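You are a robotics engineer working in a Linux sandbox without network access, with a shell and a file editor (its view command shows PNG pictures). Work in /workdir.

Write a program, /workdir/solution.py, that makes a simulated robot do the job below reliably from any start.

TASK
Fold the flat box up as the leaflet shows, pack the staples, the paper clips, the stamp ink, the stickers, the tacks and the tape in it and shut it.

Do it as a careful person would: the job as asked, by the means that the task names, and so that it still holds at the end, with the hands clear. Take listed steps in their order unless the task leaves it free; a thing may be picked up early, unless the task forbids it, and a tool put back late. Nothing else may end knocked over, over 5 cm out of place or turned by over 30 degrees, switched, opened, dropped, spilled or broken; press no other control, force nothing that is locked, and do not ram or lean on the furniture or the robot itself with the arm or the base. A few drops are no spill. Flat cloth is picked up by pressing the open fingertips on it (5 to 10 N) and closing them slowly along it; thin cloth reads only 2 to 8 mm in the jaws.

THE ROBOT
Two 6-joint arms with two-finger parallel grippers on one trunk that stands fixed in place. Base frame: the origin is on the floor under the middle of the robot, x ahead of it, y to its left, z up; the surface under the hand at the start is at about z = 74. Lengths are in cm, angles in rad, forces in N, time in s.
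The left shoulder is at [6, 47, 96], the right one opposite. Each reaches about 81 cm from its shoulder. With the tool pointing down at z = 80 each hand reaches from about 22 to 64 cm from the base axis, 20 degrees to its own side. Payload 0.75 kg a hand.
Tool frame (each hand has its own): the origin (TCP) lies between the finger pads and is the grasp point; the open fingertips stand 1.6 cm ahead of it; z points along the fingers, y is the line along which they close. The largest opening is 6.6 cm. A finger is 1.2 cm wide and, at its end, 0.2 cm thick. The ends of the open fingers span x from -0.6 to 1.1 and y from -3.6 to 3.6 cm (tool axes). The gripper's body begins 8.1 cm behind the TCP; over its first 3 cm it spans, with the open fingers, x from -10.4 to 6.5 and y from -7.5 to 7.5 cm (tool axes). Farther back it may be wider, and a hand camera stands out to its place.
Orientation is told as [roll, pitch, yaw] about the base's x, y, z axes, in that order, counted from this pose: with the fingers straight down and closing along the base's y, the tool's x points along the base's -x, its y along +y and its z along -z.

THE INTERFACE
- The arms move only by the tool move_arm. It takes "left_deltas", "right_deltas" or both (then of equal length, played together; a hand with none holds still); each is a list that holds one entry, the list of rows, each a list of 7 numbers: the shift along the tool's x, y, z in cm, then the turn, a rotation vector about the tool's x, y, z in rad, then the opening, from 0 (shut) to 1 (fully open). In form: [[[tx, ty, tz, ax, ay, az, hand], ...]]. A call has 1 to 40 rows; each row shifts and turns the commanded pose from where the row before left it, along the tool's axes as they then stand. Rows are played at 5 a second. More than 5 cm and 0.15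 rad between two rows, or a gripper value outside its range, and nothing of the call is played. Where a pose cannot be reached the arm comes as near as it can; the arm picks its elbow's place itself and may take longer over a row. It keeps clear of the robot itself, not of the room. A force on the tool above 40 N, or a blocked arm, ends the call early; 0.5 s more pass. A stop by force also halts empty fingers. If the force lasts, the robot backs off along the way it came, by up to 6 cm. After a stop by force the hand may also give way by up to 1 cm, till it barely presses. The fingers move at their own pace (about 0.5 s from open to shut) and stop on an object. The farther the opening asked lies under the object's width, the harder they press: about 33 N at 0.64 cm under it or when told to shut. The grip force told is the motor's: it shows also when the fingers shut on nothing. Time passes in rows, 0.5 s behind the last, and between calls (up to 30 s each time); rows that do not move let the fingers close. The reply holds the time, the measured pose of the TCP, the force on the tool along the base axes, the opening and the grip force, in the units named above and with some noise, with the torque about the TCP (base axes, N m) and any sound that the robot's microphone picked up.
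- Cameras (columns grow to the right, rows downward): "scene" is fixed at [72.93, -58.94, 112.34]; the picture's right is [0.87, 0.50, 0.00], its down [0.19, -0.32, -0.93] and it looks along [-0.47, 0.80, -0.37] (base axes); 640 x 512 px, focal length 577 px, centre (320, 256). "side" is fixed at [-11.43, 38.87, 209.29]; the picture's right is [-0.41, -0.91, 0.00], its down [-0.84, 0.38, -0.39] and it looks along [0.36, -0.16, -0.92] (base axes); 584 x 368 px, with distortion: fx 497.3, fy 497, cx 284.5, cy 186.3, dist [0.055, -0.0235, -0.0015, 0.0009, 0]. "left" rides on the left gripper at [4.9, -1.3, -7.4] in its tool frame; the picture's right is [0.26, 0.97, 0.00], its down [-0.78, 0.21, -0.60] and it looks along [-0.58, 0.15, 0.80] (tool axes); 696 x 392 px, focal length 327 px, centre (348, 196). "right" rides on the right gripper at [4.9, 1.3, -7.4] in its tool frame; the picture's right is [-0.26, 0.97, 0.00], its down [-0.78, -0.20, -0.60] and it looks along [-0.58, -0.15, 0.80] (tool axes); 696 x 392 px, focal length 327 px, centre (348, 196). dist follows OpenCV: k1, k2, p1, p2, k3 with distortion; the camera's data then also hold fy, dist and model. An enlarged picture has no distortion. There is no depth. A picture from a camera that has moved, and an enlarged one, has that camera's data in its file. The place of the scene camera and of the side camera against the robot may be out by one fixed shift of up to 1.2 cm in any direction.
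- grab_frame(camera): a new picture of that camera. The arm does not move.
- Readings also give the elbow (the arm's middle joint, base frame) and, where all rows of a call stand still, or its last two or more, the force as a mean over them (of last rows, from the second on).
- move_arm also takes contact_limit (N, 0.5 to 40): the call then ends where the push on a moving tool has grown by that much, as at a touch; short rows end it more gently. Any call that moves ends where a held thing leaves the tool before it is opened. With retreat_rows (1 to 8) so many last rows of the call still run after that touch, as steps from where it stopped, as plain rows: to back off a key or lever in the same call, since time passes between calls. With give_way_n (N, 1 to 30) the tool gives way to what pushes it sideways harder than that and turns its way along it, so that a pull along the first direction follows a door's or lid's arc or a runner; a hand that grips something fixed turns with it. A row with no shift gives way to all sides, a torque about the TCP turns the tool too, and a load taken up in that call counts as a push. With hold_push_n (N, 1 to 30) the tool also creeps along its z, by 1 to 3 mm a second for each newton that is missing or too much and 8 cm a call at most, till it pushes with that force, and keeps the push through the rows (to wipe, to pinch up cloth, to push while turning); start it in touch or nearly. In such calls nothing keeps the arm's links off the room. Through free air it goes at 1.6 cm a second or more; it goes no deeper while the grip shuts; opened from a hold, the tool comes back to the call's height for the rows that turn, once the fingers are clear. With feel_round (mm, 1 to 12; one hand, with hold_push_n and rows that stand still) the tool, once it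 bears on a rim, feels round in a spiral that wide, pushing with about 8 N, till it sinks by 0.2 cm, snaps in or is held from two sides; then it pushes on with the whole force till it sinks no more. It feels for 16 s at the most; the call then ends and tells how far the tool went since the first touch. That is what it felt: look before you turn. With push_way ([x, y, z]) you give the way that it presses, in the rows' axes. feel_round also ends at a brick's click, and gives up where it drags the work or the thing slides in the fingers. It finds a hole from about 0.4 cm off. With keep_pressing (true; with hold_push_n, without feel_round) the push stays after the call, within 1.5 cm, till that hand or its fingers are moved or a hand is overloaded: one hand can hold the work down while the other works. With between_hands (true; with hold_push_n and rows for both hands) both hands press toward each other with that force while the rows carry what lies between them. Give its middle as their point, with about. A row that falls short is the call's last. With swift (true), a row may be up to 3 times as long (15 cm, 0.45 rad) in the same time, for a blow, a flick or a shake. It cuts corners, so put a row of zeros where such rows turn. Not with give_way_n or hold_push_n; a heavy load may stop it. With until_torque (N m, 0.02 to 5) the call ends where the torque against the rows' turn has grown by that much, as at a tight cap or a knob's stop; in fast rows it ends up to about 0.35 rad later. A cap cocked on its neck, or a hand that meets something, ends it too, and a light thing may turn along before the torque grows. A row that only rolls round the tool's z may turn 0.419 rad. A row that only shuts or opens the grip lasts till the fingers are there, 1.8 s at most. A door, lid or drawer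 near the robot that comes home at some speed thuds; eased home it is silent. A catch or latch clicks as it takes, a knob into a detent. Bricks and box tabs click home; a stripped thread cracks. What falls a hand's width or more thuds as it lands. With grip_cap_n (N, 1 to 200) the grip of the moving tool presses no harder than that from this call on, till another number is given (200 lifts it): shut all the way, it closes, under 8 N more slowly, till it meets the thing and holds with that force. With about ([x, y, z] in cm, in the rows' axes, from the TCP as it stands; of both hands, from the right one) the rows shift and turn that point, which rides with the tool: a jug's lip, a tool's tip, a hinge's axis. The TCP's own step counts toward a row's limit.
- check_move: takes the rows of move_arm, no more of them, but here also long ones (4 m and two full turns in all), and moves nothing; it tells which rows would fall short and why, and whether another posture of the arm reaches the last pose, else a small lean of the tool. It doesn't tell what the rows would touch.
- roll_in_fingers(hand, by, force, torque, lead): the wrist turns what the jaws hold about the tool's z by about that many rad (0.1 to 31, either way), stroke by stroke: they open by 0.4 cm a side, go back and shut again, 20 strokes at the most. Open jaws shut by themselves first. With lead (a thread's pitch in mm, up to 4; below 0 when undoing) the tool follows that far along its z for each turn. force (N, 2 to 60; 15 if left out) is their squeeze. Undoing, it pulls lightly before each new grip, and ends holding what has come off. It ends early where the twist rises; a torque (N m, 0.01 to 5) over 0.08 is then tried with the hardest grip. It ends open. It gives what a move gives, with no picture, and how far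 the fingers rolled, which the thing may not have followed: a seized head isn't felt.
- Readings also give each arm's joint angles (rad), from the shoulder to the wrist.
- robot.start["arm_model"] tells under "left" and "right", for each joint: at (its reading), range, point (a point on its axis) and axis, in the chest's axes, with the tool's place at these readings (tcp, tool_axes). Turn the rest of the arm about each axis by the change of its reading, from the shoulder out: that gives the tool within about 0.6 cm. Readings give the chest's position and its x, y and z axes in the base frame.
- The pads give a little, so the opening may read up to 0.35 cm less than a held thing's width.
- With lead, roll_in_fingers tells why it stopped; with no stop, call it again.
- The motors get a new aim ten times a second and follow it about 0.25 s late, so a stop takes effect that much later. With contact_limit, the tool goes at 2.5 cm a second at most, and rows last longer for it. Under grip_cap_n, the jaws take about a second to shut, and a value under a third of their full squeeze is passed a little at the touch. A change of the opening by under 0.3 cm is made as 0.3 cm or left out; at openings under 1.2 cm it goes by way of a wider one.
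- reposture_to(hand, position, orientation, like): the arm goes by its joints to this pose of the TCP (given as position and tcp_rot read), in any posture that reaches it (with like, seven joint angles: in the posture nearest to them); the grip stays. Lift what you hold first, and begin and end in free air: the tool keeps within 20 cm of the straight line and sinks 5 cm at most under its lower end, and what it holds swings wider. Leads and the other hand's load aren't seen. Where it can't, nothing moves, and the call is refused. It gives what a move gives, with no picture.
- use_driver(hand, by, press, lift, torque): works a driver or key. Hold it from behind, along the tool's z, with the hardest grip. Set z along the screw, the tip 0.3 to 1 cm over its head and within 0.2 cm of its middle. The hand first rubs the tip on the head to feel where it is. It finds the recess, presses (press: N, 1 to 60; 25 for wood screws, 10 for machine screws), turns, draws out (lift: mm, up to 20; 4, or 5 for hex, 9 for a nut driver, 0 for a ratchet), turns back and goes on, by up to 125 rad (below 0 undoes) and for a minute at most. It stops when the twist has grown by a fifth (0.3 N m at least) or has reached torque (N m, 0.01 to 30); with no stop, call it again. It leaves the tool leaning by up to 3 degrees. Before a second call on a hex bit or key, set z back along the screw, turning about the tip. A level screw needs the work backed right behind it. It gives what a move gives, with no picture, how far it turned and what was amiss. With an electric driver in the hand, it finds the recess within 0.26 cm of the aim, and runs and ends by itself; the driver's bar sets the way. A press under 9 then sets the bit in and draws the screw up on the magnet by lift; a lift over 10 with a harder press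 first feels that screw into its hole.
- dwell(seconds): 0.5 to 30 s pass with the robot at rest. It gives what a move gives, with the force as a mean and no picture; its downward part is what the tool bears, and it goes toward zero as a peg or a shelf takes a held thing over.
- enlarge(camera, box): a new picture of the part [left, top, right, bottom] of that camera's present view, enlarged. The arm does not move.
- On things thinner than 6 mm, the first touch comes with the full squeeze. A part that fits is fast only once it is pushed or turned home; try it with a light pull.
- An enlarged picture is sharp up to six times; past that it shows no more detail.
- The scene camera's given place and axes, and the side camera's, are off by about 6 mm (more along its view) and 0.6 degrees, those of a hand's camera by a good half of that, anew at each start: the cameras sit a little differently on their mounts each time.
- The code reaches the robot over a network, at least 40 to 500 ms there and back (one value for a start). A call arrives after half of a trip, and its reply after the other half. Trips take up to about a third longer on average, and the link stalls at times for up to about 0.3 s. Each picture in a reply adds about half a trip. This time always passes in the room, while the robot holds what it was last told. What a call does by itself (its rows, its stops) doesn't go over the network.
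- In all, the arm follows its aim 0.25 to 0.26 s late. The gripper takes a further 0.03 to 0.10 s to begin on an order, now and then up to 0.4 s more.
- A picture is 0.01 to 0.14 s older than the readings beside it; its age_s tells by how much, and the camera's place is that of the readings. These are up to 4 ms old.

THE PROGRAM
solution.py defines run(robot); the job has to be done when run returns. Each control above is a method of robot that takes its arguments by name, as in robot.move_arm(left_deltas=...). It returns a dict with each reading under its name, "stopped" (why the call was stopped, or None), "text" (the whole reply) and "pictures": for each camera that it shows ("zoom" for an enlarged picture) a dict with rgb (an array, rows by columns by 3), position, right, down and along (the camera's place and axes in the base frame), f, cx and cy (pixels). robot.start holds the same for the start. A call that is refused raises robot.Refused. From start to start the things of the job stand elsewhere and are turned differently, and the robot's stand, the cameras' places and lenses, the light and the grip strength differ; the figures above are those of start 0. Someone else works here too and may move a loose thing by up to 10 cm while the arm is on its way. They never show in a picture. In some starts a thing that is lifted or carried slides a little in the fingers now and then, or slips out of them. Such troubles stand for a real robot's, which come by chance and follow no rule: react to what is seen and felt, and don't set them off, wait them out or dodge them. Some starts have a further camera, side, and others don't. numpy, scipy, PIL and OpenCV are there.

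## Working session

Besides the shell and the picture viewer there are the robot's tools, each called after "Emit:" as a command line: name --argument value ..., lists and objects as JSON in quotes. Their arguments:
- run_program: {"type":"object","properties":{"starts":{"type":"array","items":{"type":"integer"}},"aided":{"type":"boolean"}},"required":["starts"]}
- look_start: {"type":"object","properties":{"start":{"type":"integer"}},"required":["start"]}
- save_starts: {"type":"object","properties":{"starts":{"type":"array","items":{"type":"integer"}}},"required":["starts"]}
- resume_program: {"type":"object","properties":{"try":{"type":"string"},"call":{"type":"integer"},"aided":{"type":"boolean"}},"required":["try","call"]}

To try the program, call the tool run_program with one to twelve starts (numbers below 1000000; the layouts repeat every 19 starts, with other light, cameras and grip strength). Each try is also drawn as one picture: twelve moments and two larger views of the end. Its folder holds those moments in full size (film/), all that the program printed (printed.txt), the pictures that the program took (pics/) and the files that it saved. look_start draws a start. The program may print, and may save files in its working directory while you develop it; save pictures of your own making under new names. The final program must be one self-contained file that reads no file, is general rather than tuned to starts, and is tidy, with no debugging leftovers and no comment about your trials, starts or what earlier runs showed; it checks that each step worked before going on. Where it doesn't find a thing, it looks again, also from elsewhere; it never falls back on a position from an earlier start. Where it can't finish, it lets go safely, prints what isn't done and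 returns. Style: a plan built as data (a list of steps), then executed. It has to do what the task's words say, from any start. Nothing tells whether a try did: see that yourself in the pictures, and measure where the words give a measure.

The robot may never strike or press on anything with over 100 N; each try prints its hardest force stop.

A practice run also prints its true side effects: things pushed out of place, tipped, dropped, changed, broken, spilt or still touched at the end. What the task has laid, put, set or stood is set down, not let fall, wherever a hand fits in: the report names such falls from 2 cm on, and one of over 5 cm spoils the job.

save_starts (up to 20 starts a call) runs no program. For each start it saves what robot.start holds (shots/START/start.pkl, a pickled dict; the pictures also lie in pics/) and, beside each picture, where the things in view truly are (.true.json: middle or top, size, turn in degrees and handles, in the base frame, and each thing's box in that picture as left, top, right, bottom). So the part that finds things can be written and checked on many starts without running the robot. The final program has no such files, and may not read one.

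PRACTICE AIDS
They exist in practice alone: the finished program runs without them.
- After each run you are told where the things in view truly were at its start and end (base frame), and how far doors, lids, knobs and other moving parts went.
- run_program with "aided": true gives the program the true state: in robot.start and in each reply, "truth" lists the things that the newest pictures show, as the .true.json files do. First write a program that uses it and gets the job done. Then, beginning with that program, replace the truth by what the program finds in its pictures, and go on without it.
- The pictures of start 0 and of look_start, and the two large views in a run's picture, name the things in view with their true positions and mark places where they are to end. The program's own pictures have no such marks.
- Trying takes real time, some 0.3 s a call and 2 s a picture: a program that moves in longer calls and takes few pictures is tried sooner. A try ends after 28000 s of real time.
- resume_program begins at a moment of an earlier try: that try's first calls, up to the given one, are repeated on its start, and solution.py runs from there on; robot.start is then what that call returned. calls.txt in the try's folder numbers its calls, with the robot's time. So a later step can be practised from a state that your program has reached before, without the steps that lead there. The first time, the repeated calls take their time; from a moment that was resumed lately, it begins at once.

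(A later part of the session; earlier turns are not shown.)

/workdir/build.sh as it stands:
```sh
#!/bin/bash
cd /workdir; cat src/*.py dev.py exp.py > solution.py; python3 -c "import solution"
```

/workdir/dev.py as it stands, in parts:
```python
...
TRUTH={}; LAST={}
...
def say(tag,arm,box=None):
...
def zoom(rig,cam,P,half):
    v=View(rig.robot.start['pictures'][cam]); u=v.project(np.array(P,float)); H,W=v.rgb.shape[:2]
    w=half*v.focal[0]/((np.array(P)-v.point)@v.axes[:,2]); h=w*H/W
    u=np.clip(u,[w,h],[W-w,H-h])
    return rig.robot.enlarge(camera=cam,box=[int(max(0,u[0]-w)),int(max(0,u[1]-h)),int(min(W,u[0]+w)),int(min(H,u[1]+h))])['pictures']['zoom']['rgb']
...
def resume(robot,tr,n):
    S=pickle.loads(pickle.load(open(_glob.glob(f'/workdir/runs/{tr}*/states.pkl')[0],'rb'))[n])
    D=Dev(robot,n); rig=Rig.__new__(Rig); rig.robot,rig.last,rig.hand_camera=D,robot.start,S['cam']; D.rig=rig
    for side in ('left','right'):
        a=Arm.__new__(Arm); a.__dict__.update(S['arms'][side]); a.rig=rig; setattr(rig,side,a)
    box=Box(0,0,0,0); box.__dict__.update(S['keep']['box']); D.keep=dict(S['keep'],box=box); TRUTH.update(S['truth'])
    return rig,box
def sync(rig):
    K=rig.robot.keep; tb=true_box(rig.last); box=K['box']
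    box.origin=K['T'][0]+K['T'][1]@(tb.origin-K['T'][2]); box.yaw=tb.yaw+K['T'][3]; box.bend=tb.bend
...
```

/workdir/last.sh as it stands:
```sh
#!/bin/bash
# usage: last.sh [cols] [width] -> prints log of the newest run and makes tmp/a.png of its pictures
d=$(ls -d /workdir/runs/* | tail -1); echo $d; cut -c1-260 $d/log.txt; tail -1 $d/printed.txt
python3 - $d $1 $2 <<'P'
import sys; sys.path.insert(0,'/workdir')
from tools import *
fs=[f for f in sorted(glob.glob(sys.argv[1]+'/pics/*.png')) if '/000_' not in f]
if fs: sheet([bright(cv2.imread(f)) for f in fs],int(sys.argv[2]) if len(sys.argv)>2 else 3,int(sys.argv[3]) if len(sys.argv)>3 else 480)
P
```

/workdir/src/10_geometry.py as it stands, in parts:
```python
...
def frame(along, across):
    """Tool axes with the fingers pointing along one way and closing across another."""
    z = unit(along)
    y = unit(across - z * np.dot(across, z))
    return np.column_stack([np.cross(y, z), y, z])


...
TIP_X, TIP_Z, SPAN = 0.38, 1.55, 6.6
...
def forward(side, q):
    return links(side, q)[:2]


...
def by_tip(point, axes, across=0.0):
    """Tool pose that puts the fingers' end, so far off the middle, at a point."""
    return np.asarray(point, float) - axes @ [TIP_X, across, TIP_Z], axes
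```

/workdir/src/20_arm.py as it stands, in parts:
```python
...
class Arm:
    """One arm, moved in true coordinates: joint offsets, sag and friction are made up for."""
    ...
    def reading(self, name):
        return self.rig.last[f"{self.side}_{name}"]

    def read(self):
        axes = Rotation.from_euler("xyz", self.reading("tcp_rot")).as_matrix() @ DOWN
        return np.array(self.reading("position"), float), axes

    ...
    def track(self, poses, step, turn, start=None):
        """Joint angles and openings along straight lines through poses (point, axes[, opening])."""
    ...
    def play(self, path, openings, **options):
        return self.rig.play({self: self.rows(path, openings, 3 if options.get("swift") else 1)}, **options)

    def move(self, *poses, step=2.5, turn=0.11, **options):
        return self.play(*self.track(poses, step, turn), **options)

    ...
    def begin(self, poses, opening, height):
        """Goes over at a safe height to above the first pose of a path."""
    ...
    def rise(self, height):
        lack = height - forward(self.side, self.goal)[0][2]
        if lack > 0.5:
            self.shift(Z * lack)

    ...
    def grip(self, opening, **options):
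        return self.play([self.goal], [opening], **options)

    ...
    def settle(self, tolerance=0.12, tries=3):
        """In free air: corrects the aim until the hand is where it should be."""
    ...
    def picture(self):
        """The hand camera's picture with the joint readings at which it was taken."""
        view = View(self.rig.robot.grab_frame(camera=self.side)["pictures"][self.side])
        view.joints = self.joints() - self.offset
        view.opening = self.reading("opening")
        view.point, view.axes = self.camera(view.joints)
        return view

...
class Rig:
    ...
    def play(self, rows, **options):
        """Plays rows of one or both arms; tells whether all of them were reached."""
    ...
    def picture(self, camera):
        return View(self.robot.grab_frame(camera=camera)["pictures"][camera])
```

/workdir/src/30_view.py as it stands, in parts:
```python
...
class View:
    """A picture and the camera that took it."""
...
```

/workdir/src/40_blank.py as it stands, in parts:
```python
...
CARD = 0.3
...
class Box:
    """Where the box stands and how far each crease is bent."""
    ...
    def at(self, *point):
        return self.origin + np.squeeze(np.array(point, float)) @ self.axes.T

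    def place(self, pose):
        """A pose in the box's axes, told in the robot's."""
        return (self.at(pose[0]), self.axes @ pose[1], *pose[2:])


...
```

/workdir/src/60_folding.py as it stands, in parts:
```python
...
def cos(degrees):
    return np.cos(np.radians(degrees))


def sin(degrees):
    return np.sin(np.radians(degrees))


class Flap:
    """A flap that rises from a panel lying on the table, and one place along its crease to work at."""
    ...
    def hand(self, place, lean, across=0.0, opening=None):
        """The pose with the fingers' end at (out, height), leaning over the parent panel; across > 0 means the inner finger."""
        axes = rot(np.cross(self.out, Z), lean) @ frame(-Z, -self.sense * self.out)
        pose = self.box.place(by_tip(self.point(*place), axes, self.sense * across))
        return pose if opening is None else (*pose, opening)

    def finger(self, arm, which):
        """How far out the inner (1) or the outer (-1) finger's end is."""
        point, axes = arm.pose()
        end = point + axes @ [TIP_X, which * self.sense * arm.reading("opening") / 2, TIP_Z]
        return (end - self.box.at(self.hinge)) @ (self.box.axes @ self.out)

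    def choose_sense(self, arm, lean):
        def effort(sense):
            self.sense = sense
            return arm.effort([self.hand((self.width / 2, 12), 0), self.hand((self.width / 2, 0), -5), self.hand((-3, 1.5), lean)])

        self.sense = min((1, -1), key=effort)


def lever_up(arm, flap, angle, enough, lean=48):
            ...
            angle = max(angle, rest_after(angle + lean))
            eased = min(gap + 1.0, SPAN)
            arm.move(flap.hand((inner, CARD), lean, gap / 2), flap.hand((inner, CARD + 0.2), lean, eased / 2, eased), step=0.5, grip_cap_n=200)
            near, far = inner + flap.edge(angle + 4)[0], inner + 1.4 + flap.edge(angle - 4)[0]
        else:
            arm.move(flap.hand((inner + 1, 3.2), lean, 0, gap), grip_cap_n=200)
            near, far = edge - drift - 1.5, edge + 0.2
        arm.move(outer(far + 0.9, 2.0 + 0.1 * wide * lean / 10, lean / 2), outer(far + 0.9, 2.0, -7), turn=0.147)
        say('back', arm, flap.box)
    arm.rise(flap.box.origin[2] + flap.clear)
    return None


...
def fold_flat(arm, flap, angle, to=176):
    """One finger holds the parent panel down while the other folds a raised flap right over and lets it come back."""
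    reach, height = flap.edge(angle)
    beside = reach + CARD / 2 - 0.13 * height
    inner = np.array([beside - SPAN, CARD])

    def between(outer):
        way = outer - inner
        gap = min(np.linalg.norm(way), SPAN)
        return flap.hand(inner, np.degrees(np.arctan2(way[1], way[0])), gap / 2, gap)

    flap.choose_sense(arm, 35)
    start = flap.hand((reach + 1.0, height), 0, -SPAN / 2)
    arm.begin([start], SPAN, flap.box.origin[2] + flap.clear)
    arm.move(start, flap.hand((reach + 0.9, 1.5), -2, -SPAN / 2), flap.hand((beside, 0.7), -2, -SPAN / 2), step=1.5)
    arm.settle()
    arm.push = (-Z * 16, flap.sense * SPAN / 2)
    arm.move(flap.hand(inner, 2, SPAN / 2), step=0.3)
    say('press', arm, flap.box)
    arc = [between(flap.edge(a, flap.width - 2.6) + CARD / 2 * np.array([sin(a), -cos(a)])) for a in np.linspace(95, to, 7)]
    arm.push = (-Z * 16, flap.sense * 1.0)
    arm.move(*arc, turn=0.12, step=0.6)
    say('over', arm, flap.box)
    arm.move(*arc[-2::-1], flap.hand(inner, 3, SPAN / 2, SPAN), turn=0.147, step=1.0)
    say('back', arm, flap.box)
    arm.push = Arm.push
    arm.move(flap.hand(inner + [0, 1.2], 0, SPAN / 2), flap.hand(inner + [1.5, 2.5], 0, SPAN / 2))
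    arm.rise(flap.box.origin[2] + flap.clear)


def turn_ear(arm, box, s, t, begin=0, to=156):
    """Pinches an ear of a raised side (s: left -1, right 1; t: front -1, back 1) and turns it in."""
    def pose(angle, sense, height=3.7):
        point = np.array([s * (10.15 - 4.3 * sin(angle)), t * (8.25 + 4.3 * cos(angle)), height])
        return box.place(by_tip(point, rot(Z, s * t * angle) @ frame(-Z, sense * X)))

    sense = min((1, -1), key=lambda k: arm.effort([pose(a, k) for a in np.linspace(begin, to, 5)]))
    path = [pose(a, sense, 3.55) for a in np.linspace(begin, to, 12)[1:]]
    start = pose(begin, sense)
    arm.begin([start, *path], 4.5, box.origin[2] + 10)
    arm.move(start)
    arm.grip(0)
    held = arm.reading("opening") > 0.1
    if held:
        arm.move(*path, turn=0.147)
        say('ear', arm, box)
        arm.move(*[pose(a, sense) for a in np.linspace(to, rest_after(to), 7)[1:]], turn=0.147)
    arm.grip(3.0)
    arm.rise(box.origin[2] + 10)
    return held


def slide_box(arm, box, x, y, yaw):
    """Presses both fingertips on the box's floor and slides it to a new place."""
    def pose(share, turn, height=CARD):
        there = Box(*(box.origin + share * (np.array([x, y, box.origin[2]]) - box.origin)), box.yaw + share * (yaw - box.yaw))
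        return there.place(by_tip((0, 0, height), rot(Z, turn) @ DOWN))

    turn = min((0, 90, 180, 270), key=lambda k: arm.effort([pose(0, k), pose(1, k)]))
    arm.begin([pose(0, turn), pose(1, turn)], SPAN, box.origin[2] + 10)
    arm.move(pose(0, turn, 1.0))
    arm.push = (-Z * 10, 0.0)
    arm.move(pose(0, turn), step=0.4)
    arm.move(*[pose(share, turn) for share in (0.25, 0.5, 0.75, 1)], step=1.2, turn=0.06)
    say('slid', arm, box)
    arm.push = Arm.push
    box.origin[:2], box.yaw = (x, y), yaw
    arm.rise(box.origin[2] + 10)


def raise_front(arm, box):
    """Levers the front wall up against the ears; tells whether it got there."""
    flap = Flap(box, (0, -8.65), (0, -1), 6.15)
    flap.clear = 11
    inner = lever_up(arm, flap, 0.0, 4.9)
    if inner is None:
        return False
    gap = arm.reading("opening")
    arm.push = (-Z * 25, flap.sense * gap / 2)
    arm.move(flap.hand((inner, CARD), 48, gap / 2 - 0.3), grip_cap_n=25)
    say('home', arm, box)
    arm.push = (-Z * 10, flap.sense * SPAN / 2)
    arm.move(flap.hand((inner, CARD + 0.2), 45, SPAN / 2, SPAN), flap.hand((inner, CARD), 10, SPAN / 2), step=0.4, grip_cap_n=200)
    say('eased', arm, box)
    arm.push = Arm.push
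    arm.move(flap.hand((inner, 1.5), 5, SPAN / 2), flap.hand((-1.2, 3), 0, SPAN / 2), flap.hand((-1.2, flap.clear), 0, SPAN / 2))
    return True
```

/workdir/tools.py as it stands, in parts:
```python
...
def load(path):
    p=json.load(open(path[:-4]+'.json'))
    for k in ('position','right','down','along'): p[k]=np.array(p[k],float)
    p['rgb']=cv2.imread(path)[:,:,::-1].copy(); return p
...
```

```bash
cd /workdir; cat dev.py exp.py model.py tools.py; cat runs/010_start11/solution.py | tail -80
```

```text
# ---- dev helpers
import pickle, time
np.set_printoptions(precision=2,suppress=True,linewidth=220)
def log(*a):
    with open('log.txt','a') as f: print(*a,file=f)
TRUTH={}; LAST={}
SHORT={'front wall':'FW','wall top':'WT','inner wall':'IW','back wall':'BW','lid':'LID','lid flap':'FLAP','left side':'LS','right side':'RS','left front ear':'LFE','right front ear':'RFE','left back ear':'LBE','right back ear':'RBE','left lid wing':'LW','right lid wing':'RW'}
def truth(r):
    for t in r.get('truth') or []: TRUTH[t['name']]=t
    return {t['name']:t for t in r.get('truth') or []}
def true_box(r):
    truth(r); t=TRUTH['flat box']; yaw=t['yaw']
    ps=[(t2['pivot'],PANELS[n[9:]][1]) for n,t2 in truth(r).items() if n[9:] in ('front wall','back wall','left side','right side') ]
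    if ps and abs(t['tilt'])<2:
        ys=[]
        for P,p in ps:
            d=np.array(P[:2])-t['centre'][:2]; ys.append((np.degrees(np.arctan2(d[1],d[0])-np.arctan2(p[1],p[0]))-yaw+180)%360-180)
        yaw+=np.clip(np.mean(ys),-0.5,0.5)
    b=Box(t['centre'][0],t['centre'][1],74.0,yaw)
    for n,t2 in TRUTH.items():
        if 'now' in t2: b.bend[n[9:]]=t2['now']
    return b
def say(tag,arm,box=None):
    r=arm.rig.last; T=truth(r); p,R=arm.pose(); tip=p+R@[TIP_X,0,TIP_Z]
    if box is not None: tip=box.axes.T@(tip-box.origin)
    b=T.get('flat box'); extra=[l for l in r['text'].split('\n') if not l.startswith(('t:','left_','right_','chest','stops so far','left joints','right joints'))]
    D=arm.rig.robot; n=''
    if isinstance(D,Dev): D.mark(); n=f'#{D.n} '
    log(f"{n}{tag} t={r['t']:.0f} {arm.side[0]} tip={tip} miss={np.round(arm.miss(),1)} F={np.round(arm.reading('contact_force')).astype(int)} o={arm.reading('opening'):.2f}/{arm.reading('grip_force'):.0f}",
        b and f"box={b['centre'][0]},{b['centre'][1]},{b['yaw']:.0f},{b['tilt']:.0f}",' '.join(f"{SHORT[n[9:]]}={t['now']:.0f}" for n,t in T.items() if 'now' in t and abs(t['now']-LAST.get(n,0))>0.9),*['>>'+e[:150] for e in extra])
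    for n,t in T.items():
        if 'now' in t and abs(t['now']-LAST.get(n,0))>0.9: LAST[n]=t['now']
def zoom(rig,cam,P,half):
    v=View(rig.robot.start['pictures'][cam]); u=v.project(np.array(P,float)); H,W=v.rgb.shape[:2]
    w=half*v.focal[0]/((np.array(P)-v.point)@v.axes[:,2]); h=w*H/W
    u=np.clip(u,[w,h],[W-w,H-h])
    return rig.robot.enlarge(camera=cam,box=[int(max(0,u[0]-w)),int(max(0,u[1]-h)),int(min(W,u[0]+w)),int(min(H,u[1]+h))])['pictures']['zoom']['rgb']
def save_state(rig,name='state.pkl',**more):
    pickle.dump(dict(arms={a.side:{k:v for k,v in a.__dict__.items() if k!='rig'} for a in (rig.left,rig.right)},cam=rig.hand_camera,**more),open(name,'wb'))
def load_state(robot,path):
    S=pickle.load(open('/workdir/runs/'+path,'rb'))
    rig=Rig.__new__(Rig); rig.robot,rig.last,rig.hand_camera=robot,robot.start,S['cam']
    for side in ('left','right'):
        a=Arm.__new__(Arm); a.__dict__.update(S['arms'][side]); a.rig=rig; setattr(rig,side,a)
    box=Box(0,0,0,0); box.__dict__.update(S['box'])
    return rig,box,S
import copy, glob as _glob
class Dev:
    """Counts calls and keeps the program's state after each, for resuming."""
    def __init__(s,robot,n=0): s.__dict__.update(r=robot,n=n,keep={},states={},rig=None)
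    def __getattr__(s,k):
        f=getattr(s.r,k)
        if k in ('start','Refused'): return f
        def g(**a):
            s.n+=1
            r=f(**a)
            if k=='move_arm' and s.rig is not None and not r['stopped']:
                for arm in (s.rig.left,s.rig.right):
                    if arm.side+'_deltas' in a:
                        q=np.delete(np.array(r[arm.side+'_joint angles']),2)
                        with open('strain.txt','a') as fh: print(HANDED[arm.side],int(arm.adrift),*q,*nearest_posture(arm.side,*arm.aim,q),*r[arm.side+'_contact_force'],*r[arm.side+'_torque'],file=fh)
            return r
        return g
    def snap(s): pass
    def mark(s):
        rig=s.rig
        s.states[s.n]=pickle.dumps(dict(arms={a.side:{k:v for k,v in a.__dict__.items() if k!='rig'} for a in (rig.left,rig.right)},cam=rig.hand_camera,
            keep={k:(v.__dict__ if isinstance(v,Box) else v) for k,v in s.keep.items()},truth=TRUTH))
        pickle.dump(s.states,open('states.pkl','wb'))
def resume(robot,tr,n):
    S=pickle.loads(pickle.load(open(_glob.glob(f'/workdir/runs/{tr}*/states.pkl')[0],'rb'))[n])
    D=Dev(robot,n); rig=Rig.__new__(Rig); rig.robot,rig.last,rig.hand_camera=D,robot.start,S['cam']; D.rig=rig
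    for side in ('left','right'):
        a=Arm.__new__(Arm); a.__dict__.update(S['arms'][side]); a.rig=rig; setattr(rig,side,a)
    box=Box(0,0,0,0); box.__dict__.update(S['keep']['box']); D.keep=dict(S['keep'],box=box); TRUTH.update(S['truth'])
    return rig,box
def sync(rig):
    K=rig.robot.keep; tb=true_box(rig.last); box=K['box']
    box.origin=K['T'][0]+K['T'][1]@(tb.origin-K['T'][2]); box.yaw=tb.yaw+K['T'][3]; box.bend=tb.bend
def tie(rig,box):
    tb=true_box(rig.last); rig.robot.keep.update(box=box,T=(box.origin.copy(),rot(Z,box.yaw-tb.yaw),tb.origin.copy(),box.yaw-tb.yaw))
def run(robot):
    rig,box=resume(robot,'030',201); L=rig.left; robot=rig.robot; sync(rig); L.adrift=False
    slide_box(L,box,37,26,0); say('== slide',L,box); sync(rig)
    ok=turn_ear(L,box,1,-1,60); say(f'== ear {ok}',L,box); sync(rig)
    L.picture()
    ok=raise_front(L,box); say(f'== front {ok}',L,box); sync(rig)
    L.picture()
    zoom(rig,'scene',box.at(0,-5,3),18)
def mirror(half): return half+[(-u,v) for u,v in half[::-1]]
PANELS={
 'base':(None,None,None,mirror([(10.15,-8.65),(10.15,8.65)])),
 'front wall':('base',(0,-8.65),(-1,0),mirror([(10.3,-14.05),(10.3,-8.65)])),
 'wall top':('front wall',(0,-14.05),(-1,0),mirror([(9.9,-14.65),(9.9,-14.05)])),
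 'inner wall':('wall top',(0,-14.65),(-1,0),mirror([(3.8,-19.8),(4.0,-20.1),(7.2,-20.1),(7.4,-19.8),(9.6,-19.8),(9.9,-14.65)])),
 'back wall':('base',(0,8.65),(1,0),mirror([(10.2,8.65),(10.2,14.05)])),
 'lid':('back wall',(0,14.05),(1,0),mirror([(9.8,14.05),(9.8,30.45)])),
 'lid flap':('lid',(0,30.45),(1,0),mirror([(9.25,30.45),(8.1,34.95)])),
}
for n,s in (('left',-1),('right',1)):
    PANELS[n+' side']=('base',(s*10.15,0),(0,-s),[(s*u,v) for u,v in [(10.15,-8.4),(15.5,-8.4),(15.5,8.4),(10.15,8.4)]][::s])
    for e,t in (('front',-1),('back',1)):
        PANELS[f'{n} {e} ear']=(n+' side',(0,t*8.25),(t,0),[(s*u,t*v) for u,v in [(10.45,8.4),(15.3,8.4),(15.3,12.4),(14.35,14.36),(10.45,14.36)]][::s*t])
    PANELS[n+' lid wing']=('lid',(s*9.7,0),(0,-s),[(s*u,v) for u,v in [(9.8,14.7),(10.6,14.9),(11.6,15.5),(12.5,16.5),(13.5,18),(14.25,19.65),(14.25,28),(9.8,29.75)]][::s])
def panel_frames(ang):
    T={'base':(np.eye(3),np.zeros(3))}
    for n,(par,piv,ax,_) in PANELS.items():
        if par is None: continue
        R=rot(ax+(0,),ang.get(n,0.)); p=np.array(piv+(0.,)); Rp,tp=T[par]
        T[n]=(Rp@R,tp+Rp@(p-R@p))
    return T
import json, cv2, numpy as np, glob, sys, os
sys.path.insert(0,'/workdir')
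def load(path):
    p=json.load(open(path[:-4]+'.json'))
    for k in ('position','right','down','along'): p[k]=np.array(p[k],float)
    p['rgb']=cv2.imread(path)[:,:,::-1].copy(); return p
def bright(im,g=0.7):
    im=im.astype(float); im=im/np.percentile(im,99.5); return (np.clip(im,0,1)**g*255).astype('uint8')
def sheet(ims,cols,w,out='/workdir/tmp/a.png'):
    ims=[cv2.resize(i,(w,int(w*i.shape[0]/i.shape[1])),interpolation=cv2.INTER_AREA if w<i.shape[1] else cv2.INTER_CUBIC) for i in ims]
    while len(ims)%cols: ims.append(np.zeros_like(ims[-1]))
    rows=[]
    for i in range(0,len(ims),cols):
        h=max(j.shape[0] for j in ims[i:i+cols])
        rows.append(np.hstack([cv2.copyMakeBorder(j,0,h-j.shape[0],0,0,0) for j in ims[i:i+cols]]))
    cv2.imwrite(out,np.vstack(rows))
    good = np.flatnonzero(found)[np.abs(misfit(change)[:-6]) < 0.8]
    return RIM[good], pixels[good], way[good]


def calibrate(arm, box, matches, box_is_known):
    """Finds the arm's joint offsets and camera mount, and the blank's place, from matched rims."""
    start = np.r_[arm.offset, arm.mount, box.origin, box.yaw]
    firm = 100.0 if box_is_known else 0.0
    spread = np.r_[0.02, 0.015, 0.015, 0.05, 0.05, 0.05, [0.3] * 3, [0.006] * 3]

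    def misfit(x):
        blank = Box(*x[12:])
        gaps = [((view.project(blank.at(rim), arm.camera(view.joints, x[:6], x[6:12])) - pixels) * way).sum(1)
                for view, (rim, pixels, way) in matches]
        return np.r_[np.concatenate(gaps) * 0.3, x[:12] / spread, (x[12:] - start[12:]) * (firm + np.array([0.05, 0.05, 3, 0.05]))]

    x = least_squares(misfit, start, loss="soft_l1", f_scale=1.0, x_scale=np.r_[spread, 1, 1, 1, 1]).x
    arm.goal = arm.goal + x[:6] - arm.offset
    arm.offset, arm.mount, box.origin, box.yaw = x[:6], x[6:12], x[12:15], x[15]
    return np.median(np.abs(misfit(x)[:-16])) / 0.3


# ---- dev helpers
import pickle, time
np.set_printoptions(precision=2,suppress=True,linewidth=220)
def log(*a):
    with open('log.txt','a') as f: print(*a,file=f)
TRUTH={}
SHORT={'front wall':'FW','wall top':'WT','inner wall':'IW','back wall':'BW','lid':'LID','lid flap':'FLAP','left side':'LS','right side':'RS','left front ear':'LFE','right front ear':'RFE','left back ear':'LBE','right back ear':'RBE','left lid wing':'LW','right lid wing':'RW'}
def truth(r):
    for t in r.get('truth') or []: TRUTH[t['name']]=t
    return {t['name']:t for t in r.get('truth') or []}
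def true_box(r):
    truth(r); t=TRUTH['flat box']; yaw=t['yaw']
    ps=[(t2['pivot'],PANELS[n[9:]][1]) for n,t2 in truth(r).items() if n[9:] in ('front wall','back wall','left side','right side') ]
    if ps and abs(t['tilt'])<2:
        ys=[]
        for P,p in ps:
            d=np.array(P[:2])-t['centre'][:2]; ys.append((np.degrees(np.arctan2(d[1],d[0])-np.arctan2(p[1],p[0]))-yaw+180)%360-180)
        yaw+=np.clip(np.mean(ys),-0.5,0.5)
    b=Box(t['centre'][0],t['centre'][1],74.0,yaw)
    for n,t2 in TRUTH.items():
        if 'now' in t2: b.bend[n[9:]]=t2['now']
    return b
def say(tag,arm,box=None):
    r=arm.rig.last; T=truth(r); p,R=arm.pose(); tip=p+R@[TIP_X,0,TIP_Z]
    if box is not None: tip=box.axes.T@(tip-box.origin)
    b=T.get('flat box'); extra=[l for l in r['text'].split('\n') if not l.startswith(('t:','left_','right_','chest','left joints','right joints'))]
    log(f"{tag} t={r['t']:.0f} {arm.side[0]} tip={tip} miss={np.round(arm.miss(),1)} F={np.round(arm.reading('contact_force')).astype(int)} o={arm.reading('opening'):.2f}/{arm.reading('grip_force'):.0f}",
        b and f"box={b['centre']},{b['yaw']:.0f},{b['tilt']:.0f}",' '.join(f"{SHORT[n[9:]]}={t['now']:.0f}" for n,t in T.items() if 'now' in t and abs(t['now'])>0.5),*['>>'+e[:150] for e in extra])
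def zoom(rig,cam,P,half):
    v=View(rig.robot.start['pictures'][cam]); u=v.project(np.array(P,float)); H,W=v.rgb.shape[:2]
    w=half*v.focal[0]/((np.array(P)-v.point)@v.axes[:,2]); h=w*H/W
    u=np.clip(u,[w,h],[W-w,H-h])
    return rig.robot.enlarge(camera=cam,box=[int(max(0,u[0]-w)),int(max(0,u[1]-h)),int(min(W,u[0]+w)),int(min(H,u[1]+h))])['pictures']['zoom']['rgb']
def save_state(rig,name='state.pkl',**more):
    pickle.dump(dict(arms={a.side:{k:v for k,v in a.__dict__.items() if k!='rig'} for a in (rig.left,rig.right)},cam=rig.hand_camera,**more),open(name,'wb'))
def look_pose(arm, target, far, yaw, pitch, roll):
    place, turned = arm.rig.hand_camera[arm.side]
    axes = rot(Z,yaw)@rot(Y,pitch)@rot(X,roll)@DOWN
    ray = axes@turned@unit([0,-0.25,1])
    return target-far*ray-axes@place, axes
def run(robot):
    rig=Rig(robot); L,R=rig.left,rig.right
    box=true_box(robot.start); tb=true_box(robot.start)
    for arm,P in ((L,[32,22,100]),(R,[30,-30,100])):
        rig.last=robot.reposture_to(hand=arm.side,position=P,orientation=[0,0,0]); arm.aim=(np.array(P,float),DOWN); arm.goal=postures(arm.side,*arm.aim)[0]
    M=[]
    for (u,v,far,yaw,pitch,roll) in [(0,0,30,0,25,0),(0,-6,26,-80,20,-20),(0,-4,24,-70,5,25),(0,20,27,-10,20,-15),(0,14,28,80,15,20),(0,4,26,70,10,-25),(-6,-8,22,0,10,0),(2,5,30,10,35,20)]:
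        q=postures('left',*look_pose(L,box.at(u,v,0),far,yaw,pitch,roll))
        if not q or not within_limits(q[0],0.05): log('skip',u,v); continue
        L.swing(q[0]); say('look',L); v=L.picture(); m=lock_on_blank(v,box); M.append((v,m)); log(len(m[0]))
        e=calibrate(L,box,M,False); log(e,np.degrees(L.offset),L.mount[:3],np.degrees(L.mount[3:]),box.origin,box.yaw,'true',tb.origin,tb.yaw)
    for a in (0,):
        A=box.axes@frame(-Z,X)
        L.swing(postures('left',*by_tip(box.at(0,0,8),A))[0],0); say('a',L,box); L.settle(); say('b',L,box)
        L.move(by_tip(box.at(0,0,1.2),A),step=1); say('c',L,box); L.settle(); say('c',L,box)
        for z in (0.6,0.3,0,-0.3,-0.6): L.move(by_tip(box.at(0,0,z),A),step=0.3); say(f'z {z}',L,box)
        L.move(by_tip(box.at(0,0,6),A)); say('up',L,box)
    save_state(rig,box=box.__dict__)
```

```bash
cd /workdir; cut -c1-230 runs/031_start11/log.txt; python3 - <<'P'
import json
T=json.load(open('/workdir/shots/11/pics/000_scene.true.json')) if __import__('os').path.exists('/workdir/shots/11/pics/000_scene.true.json') else None
print(json.dumps(T)[:2500] if T else __import__('os').listdir('/workdir/shots/11'))
P
```

```text
#205 slid t=484 l tip=[-4.28 -3.22  0.33] miss=[-0.   0.5  0. ] F=[4 0 4] o=6.59/1 box=38.5,27.7,-16,0 LS=80 LFE=76 RS=72 LBE=76 RFE=60 RBE=73
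#206 == slide t=486 l tip=[-0.32 -0.15  8.37] miss=[-0.3 -0.1 -0.1] F=[ 0  0 -2] o=6.59/0 box=38.5,27.7,-16,0 IW=84
#210 ear t=495 l tip=[ 8.14 -4.32  3.59] miss=[-0.2  0.1  0. ] F=[-2  2 -1] o=0.18/33 box=40.9,28.2,-29,6 RFE=143 RS=83 FW=2 WT=2 BW=-2
#213 == ear True t=501 l tip=[ 5.49 -8.72  8.64] miss=[-0.4  0.   0.2] F=[ 0  0 -2] o=3.00/0 box=40.9,28.7,-24,0 RFE=74 FW=0 RS=72
#221 press t=511 l tip=[ -0.38 -11.56   0.15] miss=[-0.4  0.1 -0. ] F=[ 3 -5 16] o=6.59/1 box=40.9,28.7,-24,0 
#222 tilt t=518 l tip=[ -0.48 -10.39   2.57] miss=[-1.1 -1.3  0.2] F=[ -1 -11  28] o=5.74/12 box=40.9,28.9,-25,0 FW=49 IW=99 WT=5 LFE=78 RFE=80 LS=78
#224 back t=522 l tip=[  0.48 -13.61   3.04] miss=[ 0.3 -0.4  0.6] F=[-1  2  1] o=6.59/0 box=42.3,31.7,-21,0 IW=78 WT=1 FW=16 LFE=77 RFE=74 RS=71 LBE=75
#227 press t=527 l tip=[-0.4  -9.87  0.15] miss=[-0.4  0.1 -0. ] F=[ 2 -3 11] o=6.55/0 box=42.5,32.3,-21,0 FW=2
#228 tilt t=535 l tip=[-0.86 -7.46  1.05] miss=[-0.6  0.6 -1.3] F=[ 0 -1  7] o=1.63/0 box=42.3,32.3,-22,1 IW=148 FW=0 WT=7 LFE=79 RFE=78
#230 back t=538 l tip=[  0.41 -11.19   3.16] miss=[ 0.2 -0.4  0.8] F=[-2  2  1] o=6.55/0 box=43.2,33.1,-20,0 IW=87 WT=2 FW=12 LFE=77 RFE=74 RS=70
#233 press t=544 l tip=[-0.42 -6.88  0.14] miss=[-0.4  0.  -0. ] F=[ 4 -4 11] o=6.55/0 box=43.2,33.1,-20,0 
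#234 tilt t=548 l tip=[-0.6  -5.48  2.44] miss=[-0.8 -0.4  0.1] F=[-6 -3 26] o=5.33/12 box=43.2,33.1,-20,0 FW=67 WT=3 LFE=82 RFE=84 LS=75 RS=68
#236 back t=552 l tip=[ 0.44 -8.31  3.15] miss=[ 0.3 -0.4  0.8] F=[-1  2  1] o=6.36/0 box=43.7,32.4,-19,0 WT=2 IW=74 FW=47 LFE=77 RFE=74 LS=70
#239 press t=557 l tip=[-0.63 -4.56  0.15] miss=[-0.7 -0.  -0. ] F=[ 1 -2 11] o=6.36/0 box=43.8,32.7,-19,0 
#240 tilt t=562 l tip=[-1.05 -2.86  1.47] miss=[-1.1 -0.1 -0.8] F=[-3 -3 14] o=2.44/12 box=44.1,34.0,-19,0 FW=110 WT=4 IW=62 LFE=151 LS=62 RFE=150 RS=62
#241 home t=563 l tip=[-0.87 -2.74  1.36] miss=[-0.8  0.2  0.4] F=[-13   6  30] o=2.37/24 box=44.2,34.0,-19,0 FW=113 IW=60 LFE=153 LS=58 RFE=152 RS=58
#242 eased t=567 l tip=[-0.11 -5.42  1.  ] miss=[-0.2 -0.1  0.1] F=[-1  0  0] o=6.59/0 box=44.7,34.3,-18,0 FW=60 WT=1 IW=70 LFE=86 RFE=86 LS=64 RS=56
#243 == front True t=569 l tip=[  0.25 -10.74  11.78] miss=[ 0.2 -0.1  0.8] F=[-1  0 -2] o=6.59/0 box=43.2,31.3,-19,0 WT=-1 FW=46
{"time_s": 0.0, "things": [{"name": "flat box", "centre": [42.7, 23.6, 74.1], "size": [20.3, 17.3, 0.3], "yaw": -3.0, "tilt": 0, "foot_top_z": [74.0, 74.3], "box": [164, 256, 334, 329]}, {"name": "staples", "centre": [33.3, -20.1, 75.3], "size": [5.0, 2.8, 1.8], "yaw": -22.0, "tilt": 0, "foot_top_z": [74.4, 76.2], "box": [471, 382, 523, 422]}, {"name": "flat box inside", "top": [42.7, 23.8, 74.3], "size": [17.6, 13.6], "yaw": -3.0}, {"name": "paper clips", "centre": [41.3, -23.9, 75.4], "size": [5.4, 3.6, 2.0], "yaw": -29.0, "tilt": 0, "foot_top_z": [74.4, 76.4], "box": [524, 359, 584, 399]}, {"name": "stamp ink", "centre": [36.6, -13.1, 75.7], "size": [5.6, 2.6, 2.6], "yaw": -23.0, "tilt": 0, "foot_top_z": [74.4, 77.0], "box": [425, 346, 476, 387]}, {"name": "stickers", "centre": [44.6, -16.8, 75.3], "size": [4.0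, 4.0, 1.8], "yaw": -27.0, "tilt": 0, "foot_top_z": [74.4, 76.2], "box": [482, 333, 529, 367]}, {"name": "tacks", "centre": [39.9, -6.0, 75.4], "size": [4.2, 3.2, 2.0], "yaw": -20.0, "tilt": 0, "foot_top_z": [74.4, 76.4], "box": [391, 325, 432, 357]}, {"name": "tape", "centre": [47.9, -9.7, 75.3], "size": [4.2, 4.0, 1.8], "yaw": -28.0, "tilt": 0, "foot_top_z": [74.4, 76.2], "box": [448, 312, 480, 338]}, {"name": "grey goods tray", "centre": [40.6, -14.9, 74.6], "size": [19.0, 25.0, 1.2], "yaw": -25.0, "tilt": 0, "foot_top_z": [74.0, 75.2], "box": [361, 305, 613, 437]}, {"name": "flat box left front ear", "centre": [29.3, 13.0, 74.1], "handles": [[30.3, 10.7, 74.1]], "moves": "turns", "axis": [-1.0, 0.05, 0.0], "pivot": [29.4, 16.0, 74.1], "now": -0.0, "shut_open": [90.0, 0.0], "box": [233, 328, 274, 346]}, {"name": "flat box inner wall", "centre": [41.8, 6.4, 74.1], "handles": [[41.7, 4.6, 74.1]], "moves": "turns", "axis": [-1.0, 0.05, 0.0], "pivot": [41.9, 9.0, 74.1], "now": -0.0, "shut_open": [90.0, 0.0], "box": [279, 290, 391, 352]}, {"name": "flat box wall top", "centre": [41.9, 9.3, 74.1], "moves": "turns", "axis": [-1.0, 0.05, 0.0], "pivot": [42.0, 9.7, 74.1], "now": -0.0, "shut_open": [90.0, 0.0], "box": [276, 289, 363, 341]}, {"name": "flat box front wall", "centre": [42.1, 12.3, 74.1], "moves": "turns", "axis": [-1.0, 0.05, 0.0], "pivot": [42.2, 14.9, 74.1], "now": -0.0, "shut_open": [90.0, 0.0], "box": [245, 280, 363, 341]}, {"name": "flat box left side", "centre": [29.9, 24.3, 74.1], "moves": "turns", "axis": [0.05, 1.0, 0.0], "pivot": [32.6, 24.1, 74.1], "now": 0.0, "shut_open": [90.0, 0.0], "box": [151, 296, 244, 333]}, {"name": "flat
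```

```bash
cd /workdir; python3 - <<'P'
s=open('src/60_folding.py').read()
s=s[:s.index('def raise_front')]
s=s.replace("arm.push = (-Z * 10, 0.0)\n    arm.move(pose(0, turn), step=0.4)","arm.push = (-Z * 24, 0.0)\n    arm.move(pose(0, turn), step=0.4)")
s+='''def front_stroke(arm, box, angle, lean=48, to=97):
    """One finger holds the floor down while the other levers the front wall up by its knuckle."""
    flap = Flap(box, (0, -8.65), (0, -1), 6.15)
    knuckle = 6.0 * cos(angle) + 0.15 - 0.2 * 6.0 * sin(angle)

    def outer(out, z, tilt):
        return flap.hand((out, z), tilt, -SPAN / 2, SPAN)

    flap.choose_sense(arm, lean)
    arm.begin([outer(knuckle + 1.0, 1.0, -7)], SPAN, box.origin[2] + 11)
    arm.move(outer(knuckle + 0.9, 1.2, -7), outer(knuckle + 0.8, 0.5, -7))
    arm.settle()
    arm.push = (-Z * 6, -flap.sense * SPAN / 2)
    arm.move(outer(knuckle + 0.8, 0, -7), outer(knuckle - 0.3, 0, -7), step=0.4)
    edge = flap.finger(arm, -1) - 0.2
    arm.push = (-Z * 30, flap.sense * SPAN / 5)
    arm.move(outer(edge + 0.07 * 6 * sin(angle), 0, -3.0), turn=0.03)
    say('press', arm, box)
    gap = arm.reading("opening") - 0.3
    inner = flap.finger(arm, 1) + 0.05
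    ledge = SPAN - knuckle - 0.07 * 6 * sin(angle)
    least = (ledge + 6.15 * cos(to)) * cos(lean) + (6.15 * sin(to) - 0.15) * sin(lean) - 0.25
    drift = 1.3 if angle < 15 else 0.6
    rows = arm.rows(*arm.track([(*forward(arm.side, arm.goal), least)], 5, 1))
    arm.push = (-Z * 30, flap.sense * gap / 2)
    shares = np.linspace(0, 1, int((lean + 3) / 8.4) + 2)[1:]
    rows += arm.rows(*arm.track([flap.hand((inner - drift * s, CARD), s * (lean + 3) - 3, (gap - 0.6 * s) / 2) for s in shares], 5, 1))
    arm.rig.play({arm: rows}, grip_cap_n=14)
    say(f'tilt {ledge:.2f} {least:.2f}', arm, box)
    inner = flap.finger(arm, 1)
    if angle > 10 and arm.reading("opening") > least + 0.2:
        arm.push = (-Z * 25, flap.sense * least / 2)
        arm.move(flap.hand((inner, CARD), lean, least / 2 + 0.2), grip_cap_n=30)
        say('hard', arm, box)
    gap, inner = arm.reading("opening"), flap.finger(arm, 1)
    arm.push = (-Z * 14, flap.sense * SPAN / 2)
    back = [(lean * (1 - s), gap + (SPAN - gap) * s) for s in np.linspace(0, 1, 8)[1:]]
    arm.move(*[flap.hand((inner, CARD), tilt + 2, wide / 2, wide) for tilt, wide in back], turn=0.147, grip_cap_n=200)
    say('back', arm, box)
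    arm.push = Arm.push
    arm.rise(box.origin[2] + 11)
    return gap < least + 0.3


def roll_front(arm, box, angle, bend):
    """A fingertip draws the inner wall over the ears and down; then the jaws press the wall together."""
    flap = Flap(box, (0, -8.65), (0, -1), 6.15)
    gap = 5.6

    def spot(wall, way, radius=4.1):
        return np.array([6.0 * cos(wall) + radius * cos(way) + 0.15 * sin(way), 0.15 + 6.0 * sin(wall) + radius * sin(way) - 0.15 * cos(way)])

    def inner(place, wide=gap):
        return flap.hand(place, 0, wide / 2, wide)

    first = spot(angle, angle + bend)
    flap.choose_sense(arm, 0)
    arm.begin([inner(first)], gap, box.origin[2] + 11)
    arm.move(inner(first + [0, 0.8]))
    arm.settle()
    say('over', arm, box)
    for wall, way, drag in ((angle + 5, angle + bend + 20, 0.5), (70, 178, 1.0), (82, 198, 1.2), (88, 212, 1.2)):
        arm.move(inner(spot(wall, way) - [drag, 0]), step=0.6)
        say('roll', arm, box)
    for z, wide in ((3.2, 3.6), (2.9, 2.4), (2.7, 1.4), (2.7, 0)):
        arm.move(flap.hand((-drag + 0.15 - max(wide, 0.9) / 2, z), 0, 0, wide), step=0.5)
        say('shut', arm, box)
'''
open('src/60_folding.py','w').write(s)
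d=open('dev.py').read()
d=d.replace("v=View(rig.robot.start['pictures'][cam]); u=","v=TRUTH.get(cam) or rig.picture(cam); u=")
open('dev.py','w').write(d)
P
cat > exp.py <<'P'
def run(robot):
    rig,box=resume(robot,'030',201); L=rig.left; robot=rig.robot; sync(rig); L.adrift=False
    slide_box(L,box,37,26,0); say('== slide',L,box); sync(rig)
    for k in range(3):
        ok=front_stroke(L,box,box.bend['front wall']); say(f'== front {ok}',L,box); sync(rig)
        if ok: break
    L.picture()
    roll_front(L,box,box.bend['front wall'],box.bend['wall top']+box.bend['inner wall'])
    zoom(rig,'scene',box.at(0,-5,3),18)
P
./build.sh
```

```text
(no output)
```

Emit:
resume_program --try "030_start11" --call 201 --aided true

```text
start 11: the program ran to its end; ended at 565 s after 49 calls; force stops 4, the hardest at 46 N; side effects: flat box inner is still touched; flat box does not stay where it was left; picture: runs/032_start11/film.png
truly, at the start (base frame, cm): flat box middle [42.7, 23.6, 74.1], turned -3.0 degrees; staples middle [33.3, -20.1, 75.3], turned -22.0 degrees; flat box inside top [42.7, 23.8, 74.3], turned -3.0 degrees; paper clips middle [41.3, -23.9, 75.4], turned -29.0 degrees; stamp ink middle [36.6, -13.1, 75.7], turned -23.0 degrees; stickers middle [44.6, -16.8, 75.3], turned -27.0 degrees; tacks middle [39.9, -6.0, 75.4], turned -20.0 degrees; tape middle [47.9, -9.7, 75.3], turned -28.0 degrees; grey goods tray middle [40.6, -14.9, 74.6], turned -25.0 degrees; flat box left front ear middle [29.3, 13.0, 74.1], turned to -0.0 degrees (shut 90.0, open 0.0); flat box inner wall middle [41.8, 6.4, 74.1], turned to -0.0 degrees (shut 90.0, open 0.0); flat box wall top middle [41.9, 9.3, 74.1], turned to -0.0 degrees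 (shut 90.0, open 0.0); flat box front wall middle [42.1, 12.3, 74.1], turned to -0.0 degrees (shut 90.0, open 0.0); flat box left side middle [29.9, 24.3, 74.1], turned to 0.0 degrees (shut 90.0, open 0.0); flat box right front ear middle [54.9, 11.7, 74.1], turned to -0.0 degrees (shut 90.0, open 0.0); flat box left back ear middle [30.5, 35.5, 74.1], turned to 0.0 degrees (shut 90.0, open 0.0)
truly, at the end (base frame, cm): flat box middle [40.5, 29.2, 74.8], turned -15.0 degrees; staples middle [33.3, -20.1, 75.3], turned -22.0 degrees; flat box inside top [40.5, 29.4, 75.0], turned -15.0 degrees; paper clips middle [41.3, -23.9, 75.4], turned -29.0 degrees; stamp ink middle [36.6, -13.1, 75.7], turned -23.0 degrees; stickers middle [44.6, -16.8, 75.3], turned -27.0 degrees; tacks middle [39.9, -6.0, 75.4], turned -20.0 degrees; tape middle [47.9, -9.7, 75.3], turned -28.0 degrees; flat box inner wall middle [37.9, 19.8, 79.8], turned to 103.7 degrees (shut 90.0, open 0.0); flat box wall top middle [37.3, 17.6, 78.6], turned to 3.7 degrees (shut 90.0, open 0.0); flat box front wall middle [37.8, 19.3, 76.2], turned to 56.8 degrees (shut 90.0, open 0.0); flat box right front ear middle [45.6, 18.5, 77.2], turned to 81.5 degrees (shut 90.0, open 0.0); flat box left front ear middle [30.7, 22.6, 77.2], turned to 81.5 degrees (shut 90.0, open 0.0); flat box right side middle [50.6, 26.2, 77.4], turned to 80.4 degrees (shut 90.0, open 0.0); flat box left side middle [30.2, 31.8, 77.4], turned to 80.5 degrees (shut 90.0, open 0.0); flat box right back ear middle [50.4, 35.8, 78.6], turned to 72.5 degrees (shut 90.0, open 0.0)
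truly, parts that move: flat box left front ear turns from 90 (shut) to 0 (open) degrees: -0 at the start, -0 to 132.7 on the way, 81.5 at the end; flat box inner wall turns from 90 (shut) to 0 (open) degrees: -0 at the start, -0 to 103.7 on the way, 103.7 at the end; flat box wall top turns from 90 (shut) to 0 (open) degrees: -0 at the start, -0 to 4.9 on the way, 3.7 at the end; flat box front wall turns from 90 (shut) to 0 (open) degrees: -0 at the start, -0 to 95.6 on the way, 56.8 at the end; flat box left side turns from 90 (shut) to 0 (open) degrees: 0 at the start, 0 to 85 on the way, 80.5 at the end; flat box right front ear turns from 90 (shut) to 0 (open) degrees: -0 at the start, -0 to 144.9 on the way, 81.5 at the end; flat box left back ear turns from 90 (shut) to 0 (open) degrees: 0 at the start, 0 to 76.7 on the way, 75.9 at the end; flat box back wall turns from 90 (shut) to 0 (open) degrees: 0 at the start, 0 to 0.1 on the way, 0.1 at the end
```

```bash
cd /workdir; ./last.sh 3 600
```

```text
/workdir/runs/032_start11
#205 slid t=484 l tip=[-4.21 -2.6   0.27] miss=[ 0.2  1.1 -0. ] F=[ 7  2 14] o=6.59/1 box=38.9,28.0,-13,0 LS=80 LFE=76 LBE=76 RS=72 RBE=73 RFE=60
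#206 == slide t=486 l tip=[-0.35 -0.09  8.28] miss=[-0.4 -0.1 -0.2] F=[ 0  0 -2] o=6.59/0 box=38.6,27.8,-13,0 IW=84
#213 press t=496 l tip=[ -0.33 -11.63   0.14] miss=[-0.4 -0.1 -0. ] F=[ 4 -6 16] o=6.55/0 box=38.6,27.8,-13,0 WT=2
#214 tilt 0.45 3.98 t=503 l tip=[ -0.61 -10.17   2.54] miss=[-0.8 -1.   0.2] F=[  2 -11  28] o=5.74/13 box=38.8,28.3,-15,0 FW=49 IW=96 WT=5 LFE=78 RFE=73 LS=78 RS=71
#215 back t=505 l tip=[ -0.51 -11.55   0.37] miss=[-0.5  0.1 -0.1] F=[-4  3 17] o=6.47/0 box=38.7,28.3,-14,0 FW=17 WT=2 IW=86 RFE=65
#216 == front False t=507 l tip=[ -0.28 -11.8    9.5 ] miss=[-0.3 -0.2  0.1] F=[ 0  0 -2] o=6.47/0 box=38.7,28.3,-14,0 
#222 press t=515 l tip=[ -0.26 -11.04   0.14] miss=[-0.3 -0.  -0. ] F=[ 2 -4 17] o=6.51/0 box=38.7,28.3,-14,0 
#223 tilt 0.94 4.30 t=522 l tip=[-0.54 -9.96  2.32] miss=[-0.7 -0.7 -0.1] F=[ 1 -8 25] o=5.11/12 box=38.8,28.7,-16,0 FW=71 IW=84 LFE=84 RFE=86 LS=76 RS=66
#224 hard t=524 l tip=[-0.48 -9.93  2.44] miss=[-0.5 -0.   0.4] F=[-8  8 36] o=4.85/20 box=38.8,28.7,-16,0 FW=72 RFE=88
#225 back t=525 l tip=[-0.48 -9.92  2.38] miss=[0. 0. 0.] F=[-1  1  2] o=5.55/6 box=38.9,28.7,-16,0 FW=65 LFE=82 RFE=79 >>stopped in row 2 (left hand): the force on the tool passed its limit at 40 N (the readings are from after the stop); the commanded pose is
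#226 == front False t=526 l tip=[ -0.14 -10.22  10.62] miss=[ 0.2 -0.4  0.7] F=[ 0 -1 -1] o=6.55/0 box=39.3,28.6,-16,0 FW=35 LFE=77 RFE=65
#231 press t=536 l tip=[ -0.26 -10.11   0.15] miss=[-0.2  0.1 -0. ] F=[ 2  0 18] o=6.51/0 box=39.3,28.6,-16,0 
#232 tilt 2.00 5.01 t=539 l tip=[-0.38 -8.66  2.13] miss=[-0.5 -0.4 -0.2] F=[ 2 -6 26] o=4.85/0 box=39.2,28.5,-16,0 FW=96 IW=69 LFE=113 RFE=115 LS=74 RS=68
#233 back t=541 l tip=[ -0.21 -10.4    0.39] miss=[-0.2 -0.  -0. ] F=[-3  4 16] o=6.59/0 box=39.2,28.5,-16,0 FW=46 LFE=77 RFE=67
#234 == front True t=543 l tip=[ -0.12 -10.56   9.59] miss=[-0.2 -0.2  0.1] F=[-1  0 -2] o=6.59/0 box=39.2,28.5,-16,0 
#240 over t=548 l tip=[  0.1  -13.79   9.  ] miss=[0.1 0.1 0. ] F=[-2  2  0] o=5.59/0 box=39.2,28.5,-16,0 
#241 roll t=550 l tip=[  0.05 -12.17   7.78] miss=[-0.1 -0.3  0.1] F=[ 0 -2  1] o=5.59/0 box=39.2,28.6,-16,0 IW=91
#242 roll t=552 l tip=[ 0.18 -8.74  6.92] miss=[ 0.1 -0.3  0.8] F=[-2  0 10] o=5.62/1 box=39.3,28.6,-16,0 IW=96 FW=72 RFE=106 LFE=98 RS=70
#243 roll t=554 l tip=[ 0.51 -6.78  5.5 ] miss=[0.6 0.2 0.5] F=[-1  2 17] o=5.66/2 box=39.5,28.2,-16,0 FW=93 RFE=145 LFE=133 RS=86 LS=85
#244 roll t=555 l tip=[ 0.5  -6.78  5.41] miss=[ 0.5 -0.   1.3] F=[-6  5 31] o=5.66/2 box=39.5,28.2,-16,0 IW=94 WT=3
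#245 shut t=557 l tip=[ 0.75 -6.78  5.54] miss=[0. 0. 0.] F=[-1  0  3] o=4.85/4 box=39.7,27.8,-16,0 FW=91 LFE=97 RFE=143 LS=82 >>stopped in row 3 (left hand): the force on the tool passed its limit at 45 N (the readings are from after the stop); the commanded 
#246 shut t=559 l tip=[ 1.01 -7.23  5.76] miss=[0. 0. 0.] F=[ 0 -2  3] o=3.44/4 box=40.0,28.1,-15,0 WT=4 LFE=93 LS=81 >>stopped in row 6 (left hand): the force on the tool passed its limit at 46 N (the readings are from after the stop); the commanded pose is n
#247 shut t=561 l tip=[ 1.15 -7.6   6.12] miss=[0. 0. 0.] F=[-1  0  6] o=2.18/3 box=40.3,28.9,-15,0 IW=97 FW=82 RFE=116 LFE=88 RS=80 >>stopped in row 7 (left hand): the force on the tool passed its limit at 41 N (the readings are from after the stop); the comm
#248 shut t=564 l tip=[ 1.3  -9.73  5.6 ] miss=[ 0.4 -2.7  2.9] F=[-6 -6 28] o=0.00/25 box=40.5,29.2,-15,4 IW=103 FW=57 RFE=81 LFE=82
```

```bash
cd /workdir; python3 - <<'P'
s=open('src/60_folding.py').read()
a=s.index('def slide_box'); b=s.index('def front_stroke')
s=s[:a]+'''def slide_box(arm, box, x, y, yaw):
    """Pinches a raised side and slides the box to a new place."""
    def pose(share, s, sense):
        there = Box(*(box.origin + share * (np.array([x, y, box.origin[2]]) - box.origin)), box.yaw + share * (yaw - box.yaw))
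        return there.place(by_tip((s * 10.2, 0, 3.4), frame(-Z, sense * X)))

    way = min(((s, sense) for s in (1, -1) for sense in (1, -1)), key=lambda k: arm.effort([pose(0, *k), pose(1, *k)]))
    arm.begin([pose(0, *way), pose(1, *way)], 4.5, box.origin[2] + 10)
    arm.move(pose(0, *way))
    arm.grip(0)
    held = arm.reading("opening") > 0.1
    if held:
        arm.move(*[pose(share, *way) for share in (0.25, 0.5, 0.75, 1)], step=1.5, turn=0.06)
        box.origin[:2], box.yaw = (x, y), yaw
    arm.grip(3.0)
    arm.rise(box.origin[2] + 10)
    return held


'''+s[b:]
a=s.index('    arc = [between('); b=s.index("    say('back', arm, flap.box)\n    arm.push = Arm.push\n    arm.move(flap.hand(inner + [0, 1.2]")
s=s[:a]+'''    def spot(a):
        return flap.edge(a, flap.width - 2.6) + CARD / 2 * np.array([sin(a), -cos(a)])

    pinned = [between(spot(a)) for a in np.linspace(95, 140, 4)]
    free = [flap.hand(spot(a), tilt, -wide / 2, wide) for a, tilt, wide in ((148, 12, 4.8), (157, 4, 5.2), (166, 0, 5.4), (to, -2, 5.4))]
    arm.push = (-Z * 16, flap.sense * 1.0)
    rows = arm.rows(*arm.track(pinned, 0.6, 0.12))
    arm.push = (-Z * 5, -flap.sense * 2.5)
    arm.rig.play({arm: rows + arm.rows(*arm.track(free, 0.6, 0.12))})
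    say('over', arm, flap.box)
    arm.push = Arm.push
    arm.move(*[flap.hand(spot(a) + [0.2, 0.2], 0, -SPAN / 2, SPAN) for a in (150, 125, 100, 80)], step=1.5)
    say('back', arm, flap.box)
    arm.move(flap.hand(spot(80) + [1.0, 1.0], 0, -SPAN / 2))
    arm.rise(flap.box.origin[2] + flap.clear)


'''+s[s.index('def turn_ear'):]
s=s.replace("    if angle > 10 and arm.reading(\"opening\") > least + 0.2:\n        arm.push = (-Z * 25, flap.sense * least / 2)\n        arm.move(flap.hand((inner, CARD), lean, least / 2 + 0.2), grip_cap_n=30)\n        say('hard', arm, box)\n","")
open('src/60_folding.py','w').write(s)
P
cat > exp.py <<'P'
def run(robot):
    rig,box=resume(robot,'030',172); L=rig.left; robot=rig.robot; sync(rig); L.adrift=False
    for s,n in ((1,'right side'),(-1,'left side')):
        fold_flat(L,Flap(box,(s*10.15,0),(s,0),5.35),box.bend[n],170); say('== flat',L,box); sync(rig)
    for s,t in ((1,-1),(-1,-1),(1,1),(-1,1)):
        ok=turn_ear(L,box,s,t); say(f'== ear {ok}',L,box); sync(rig)
    L.picture()
P
./build.sh
```

```text
(no output)
```

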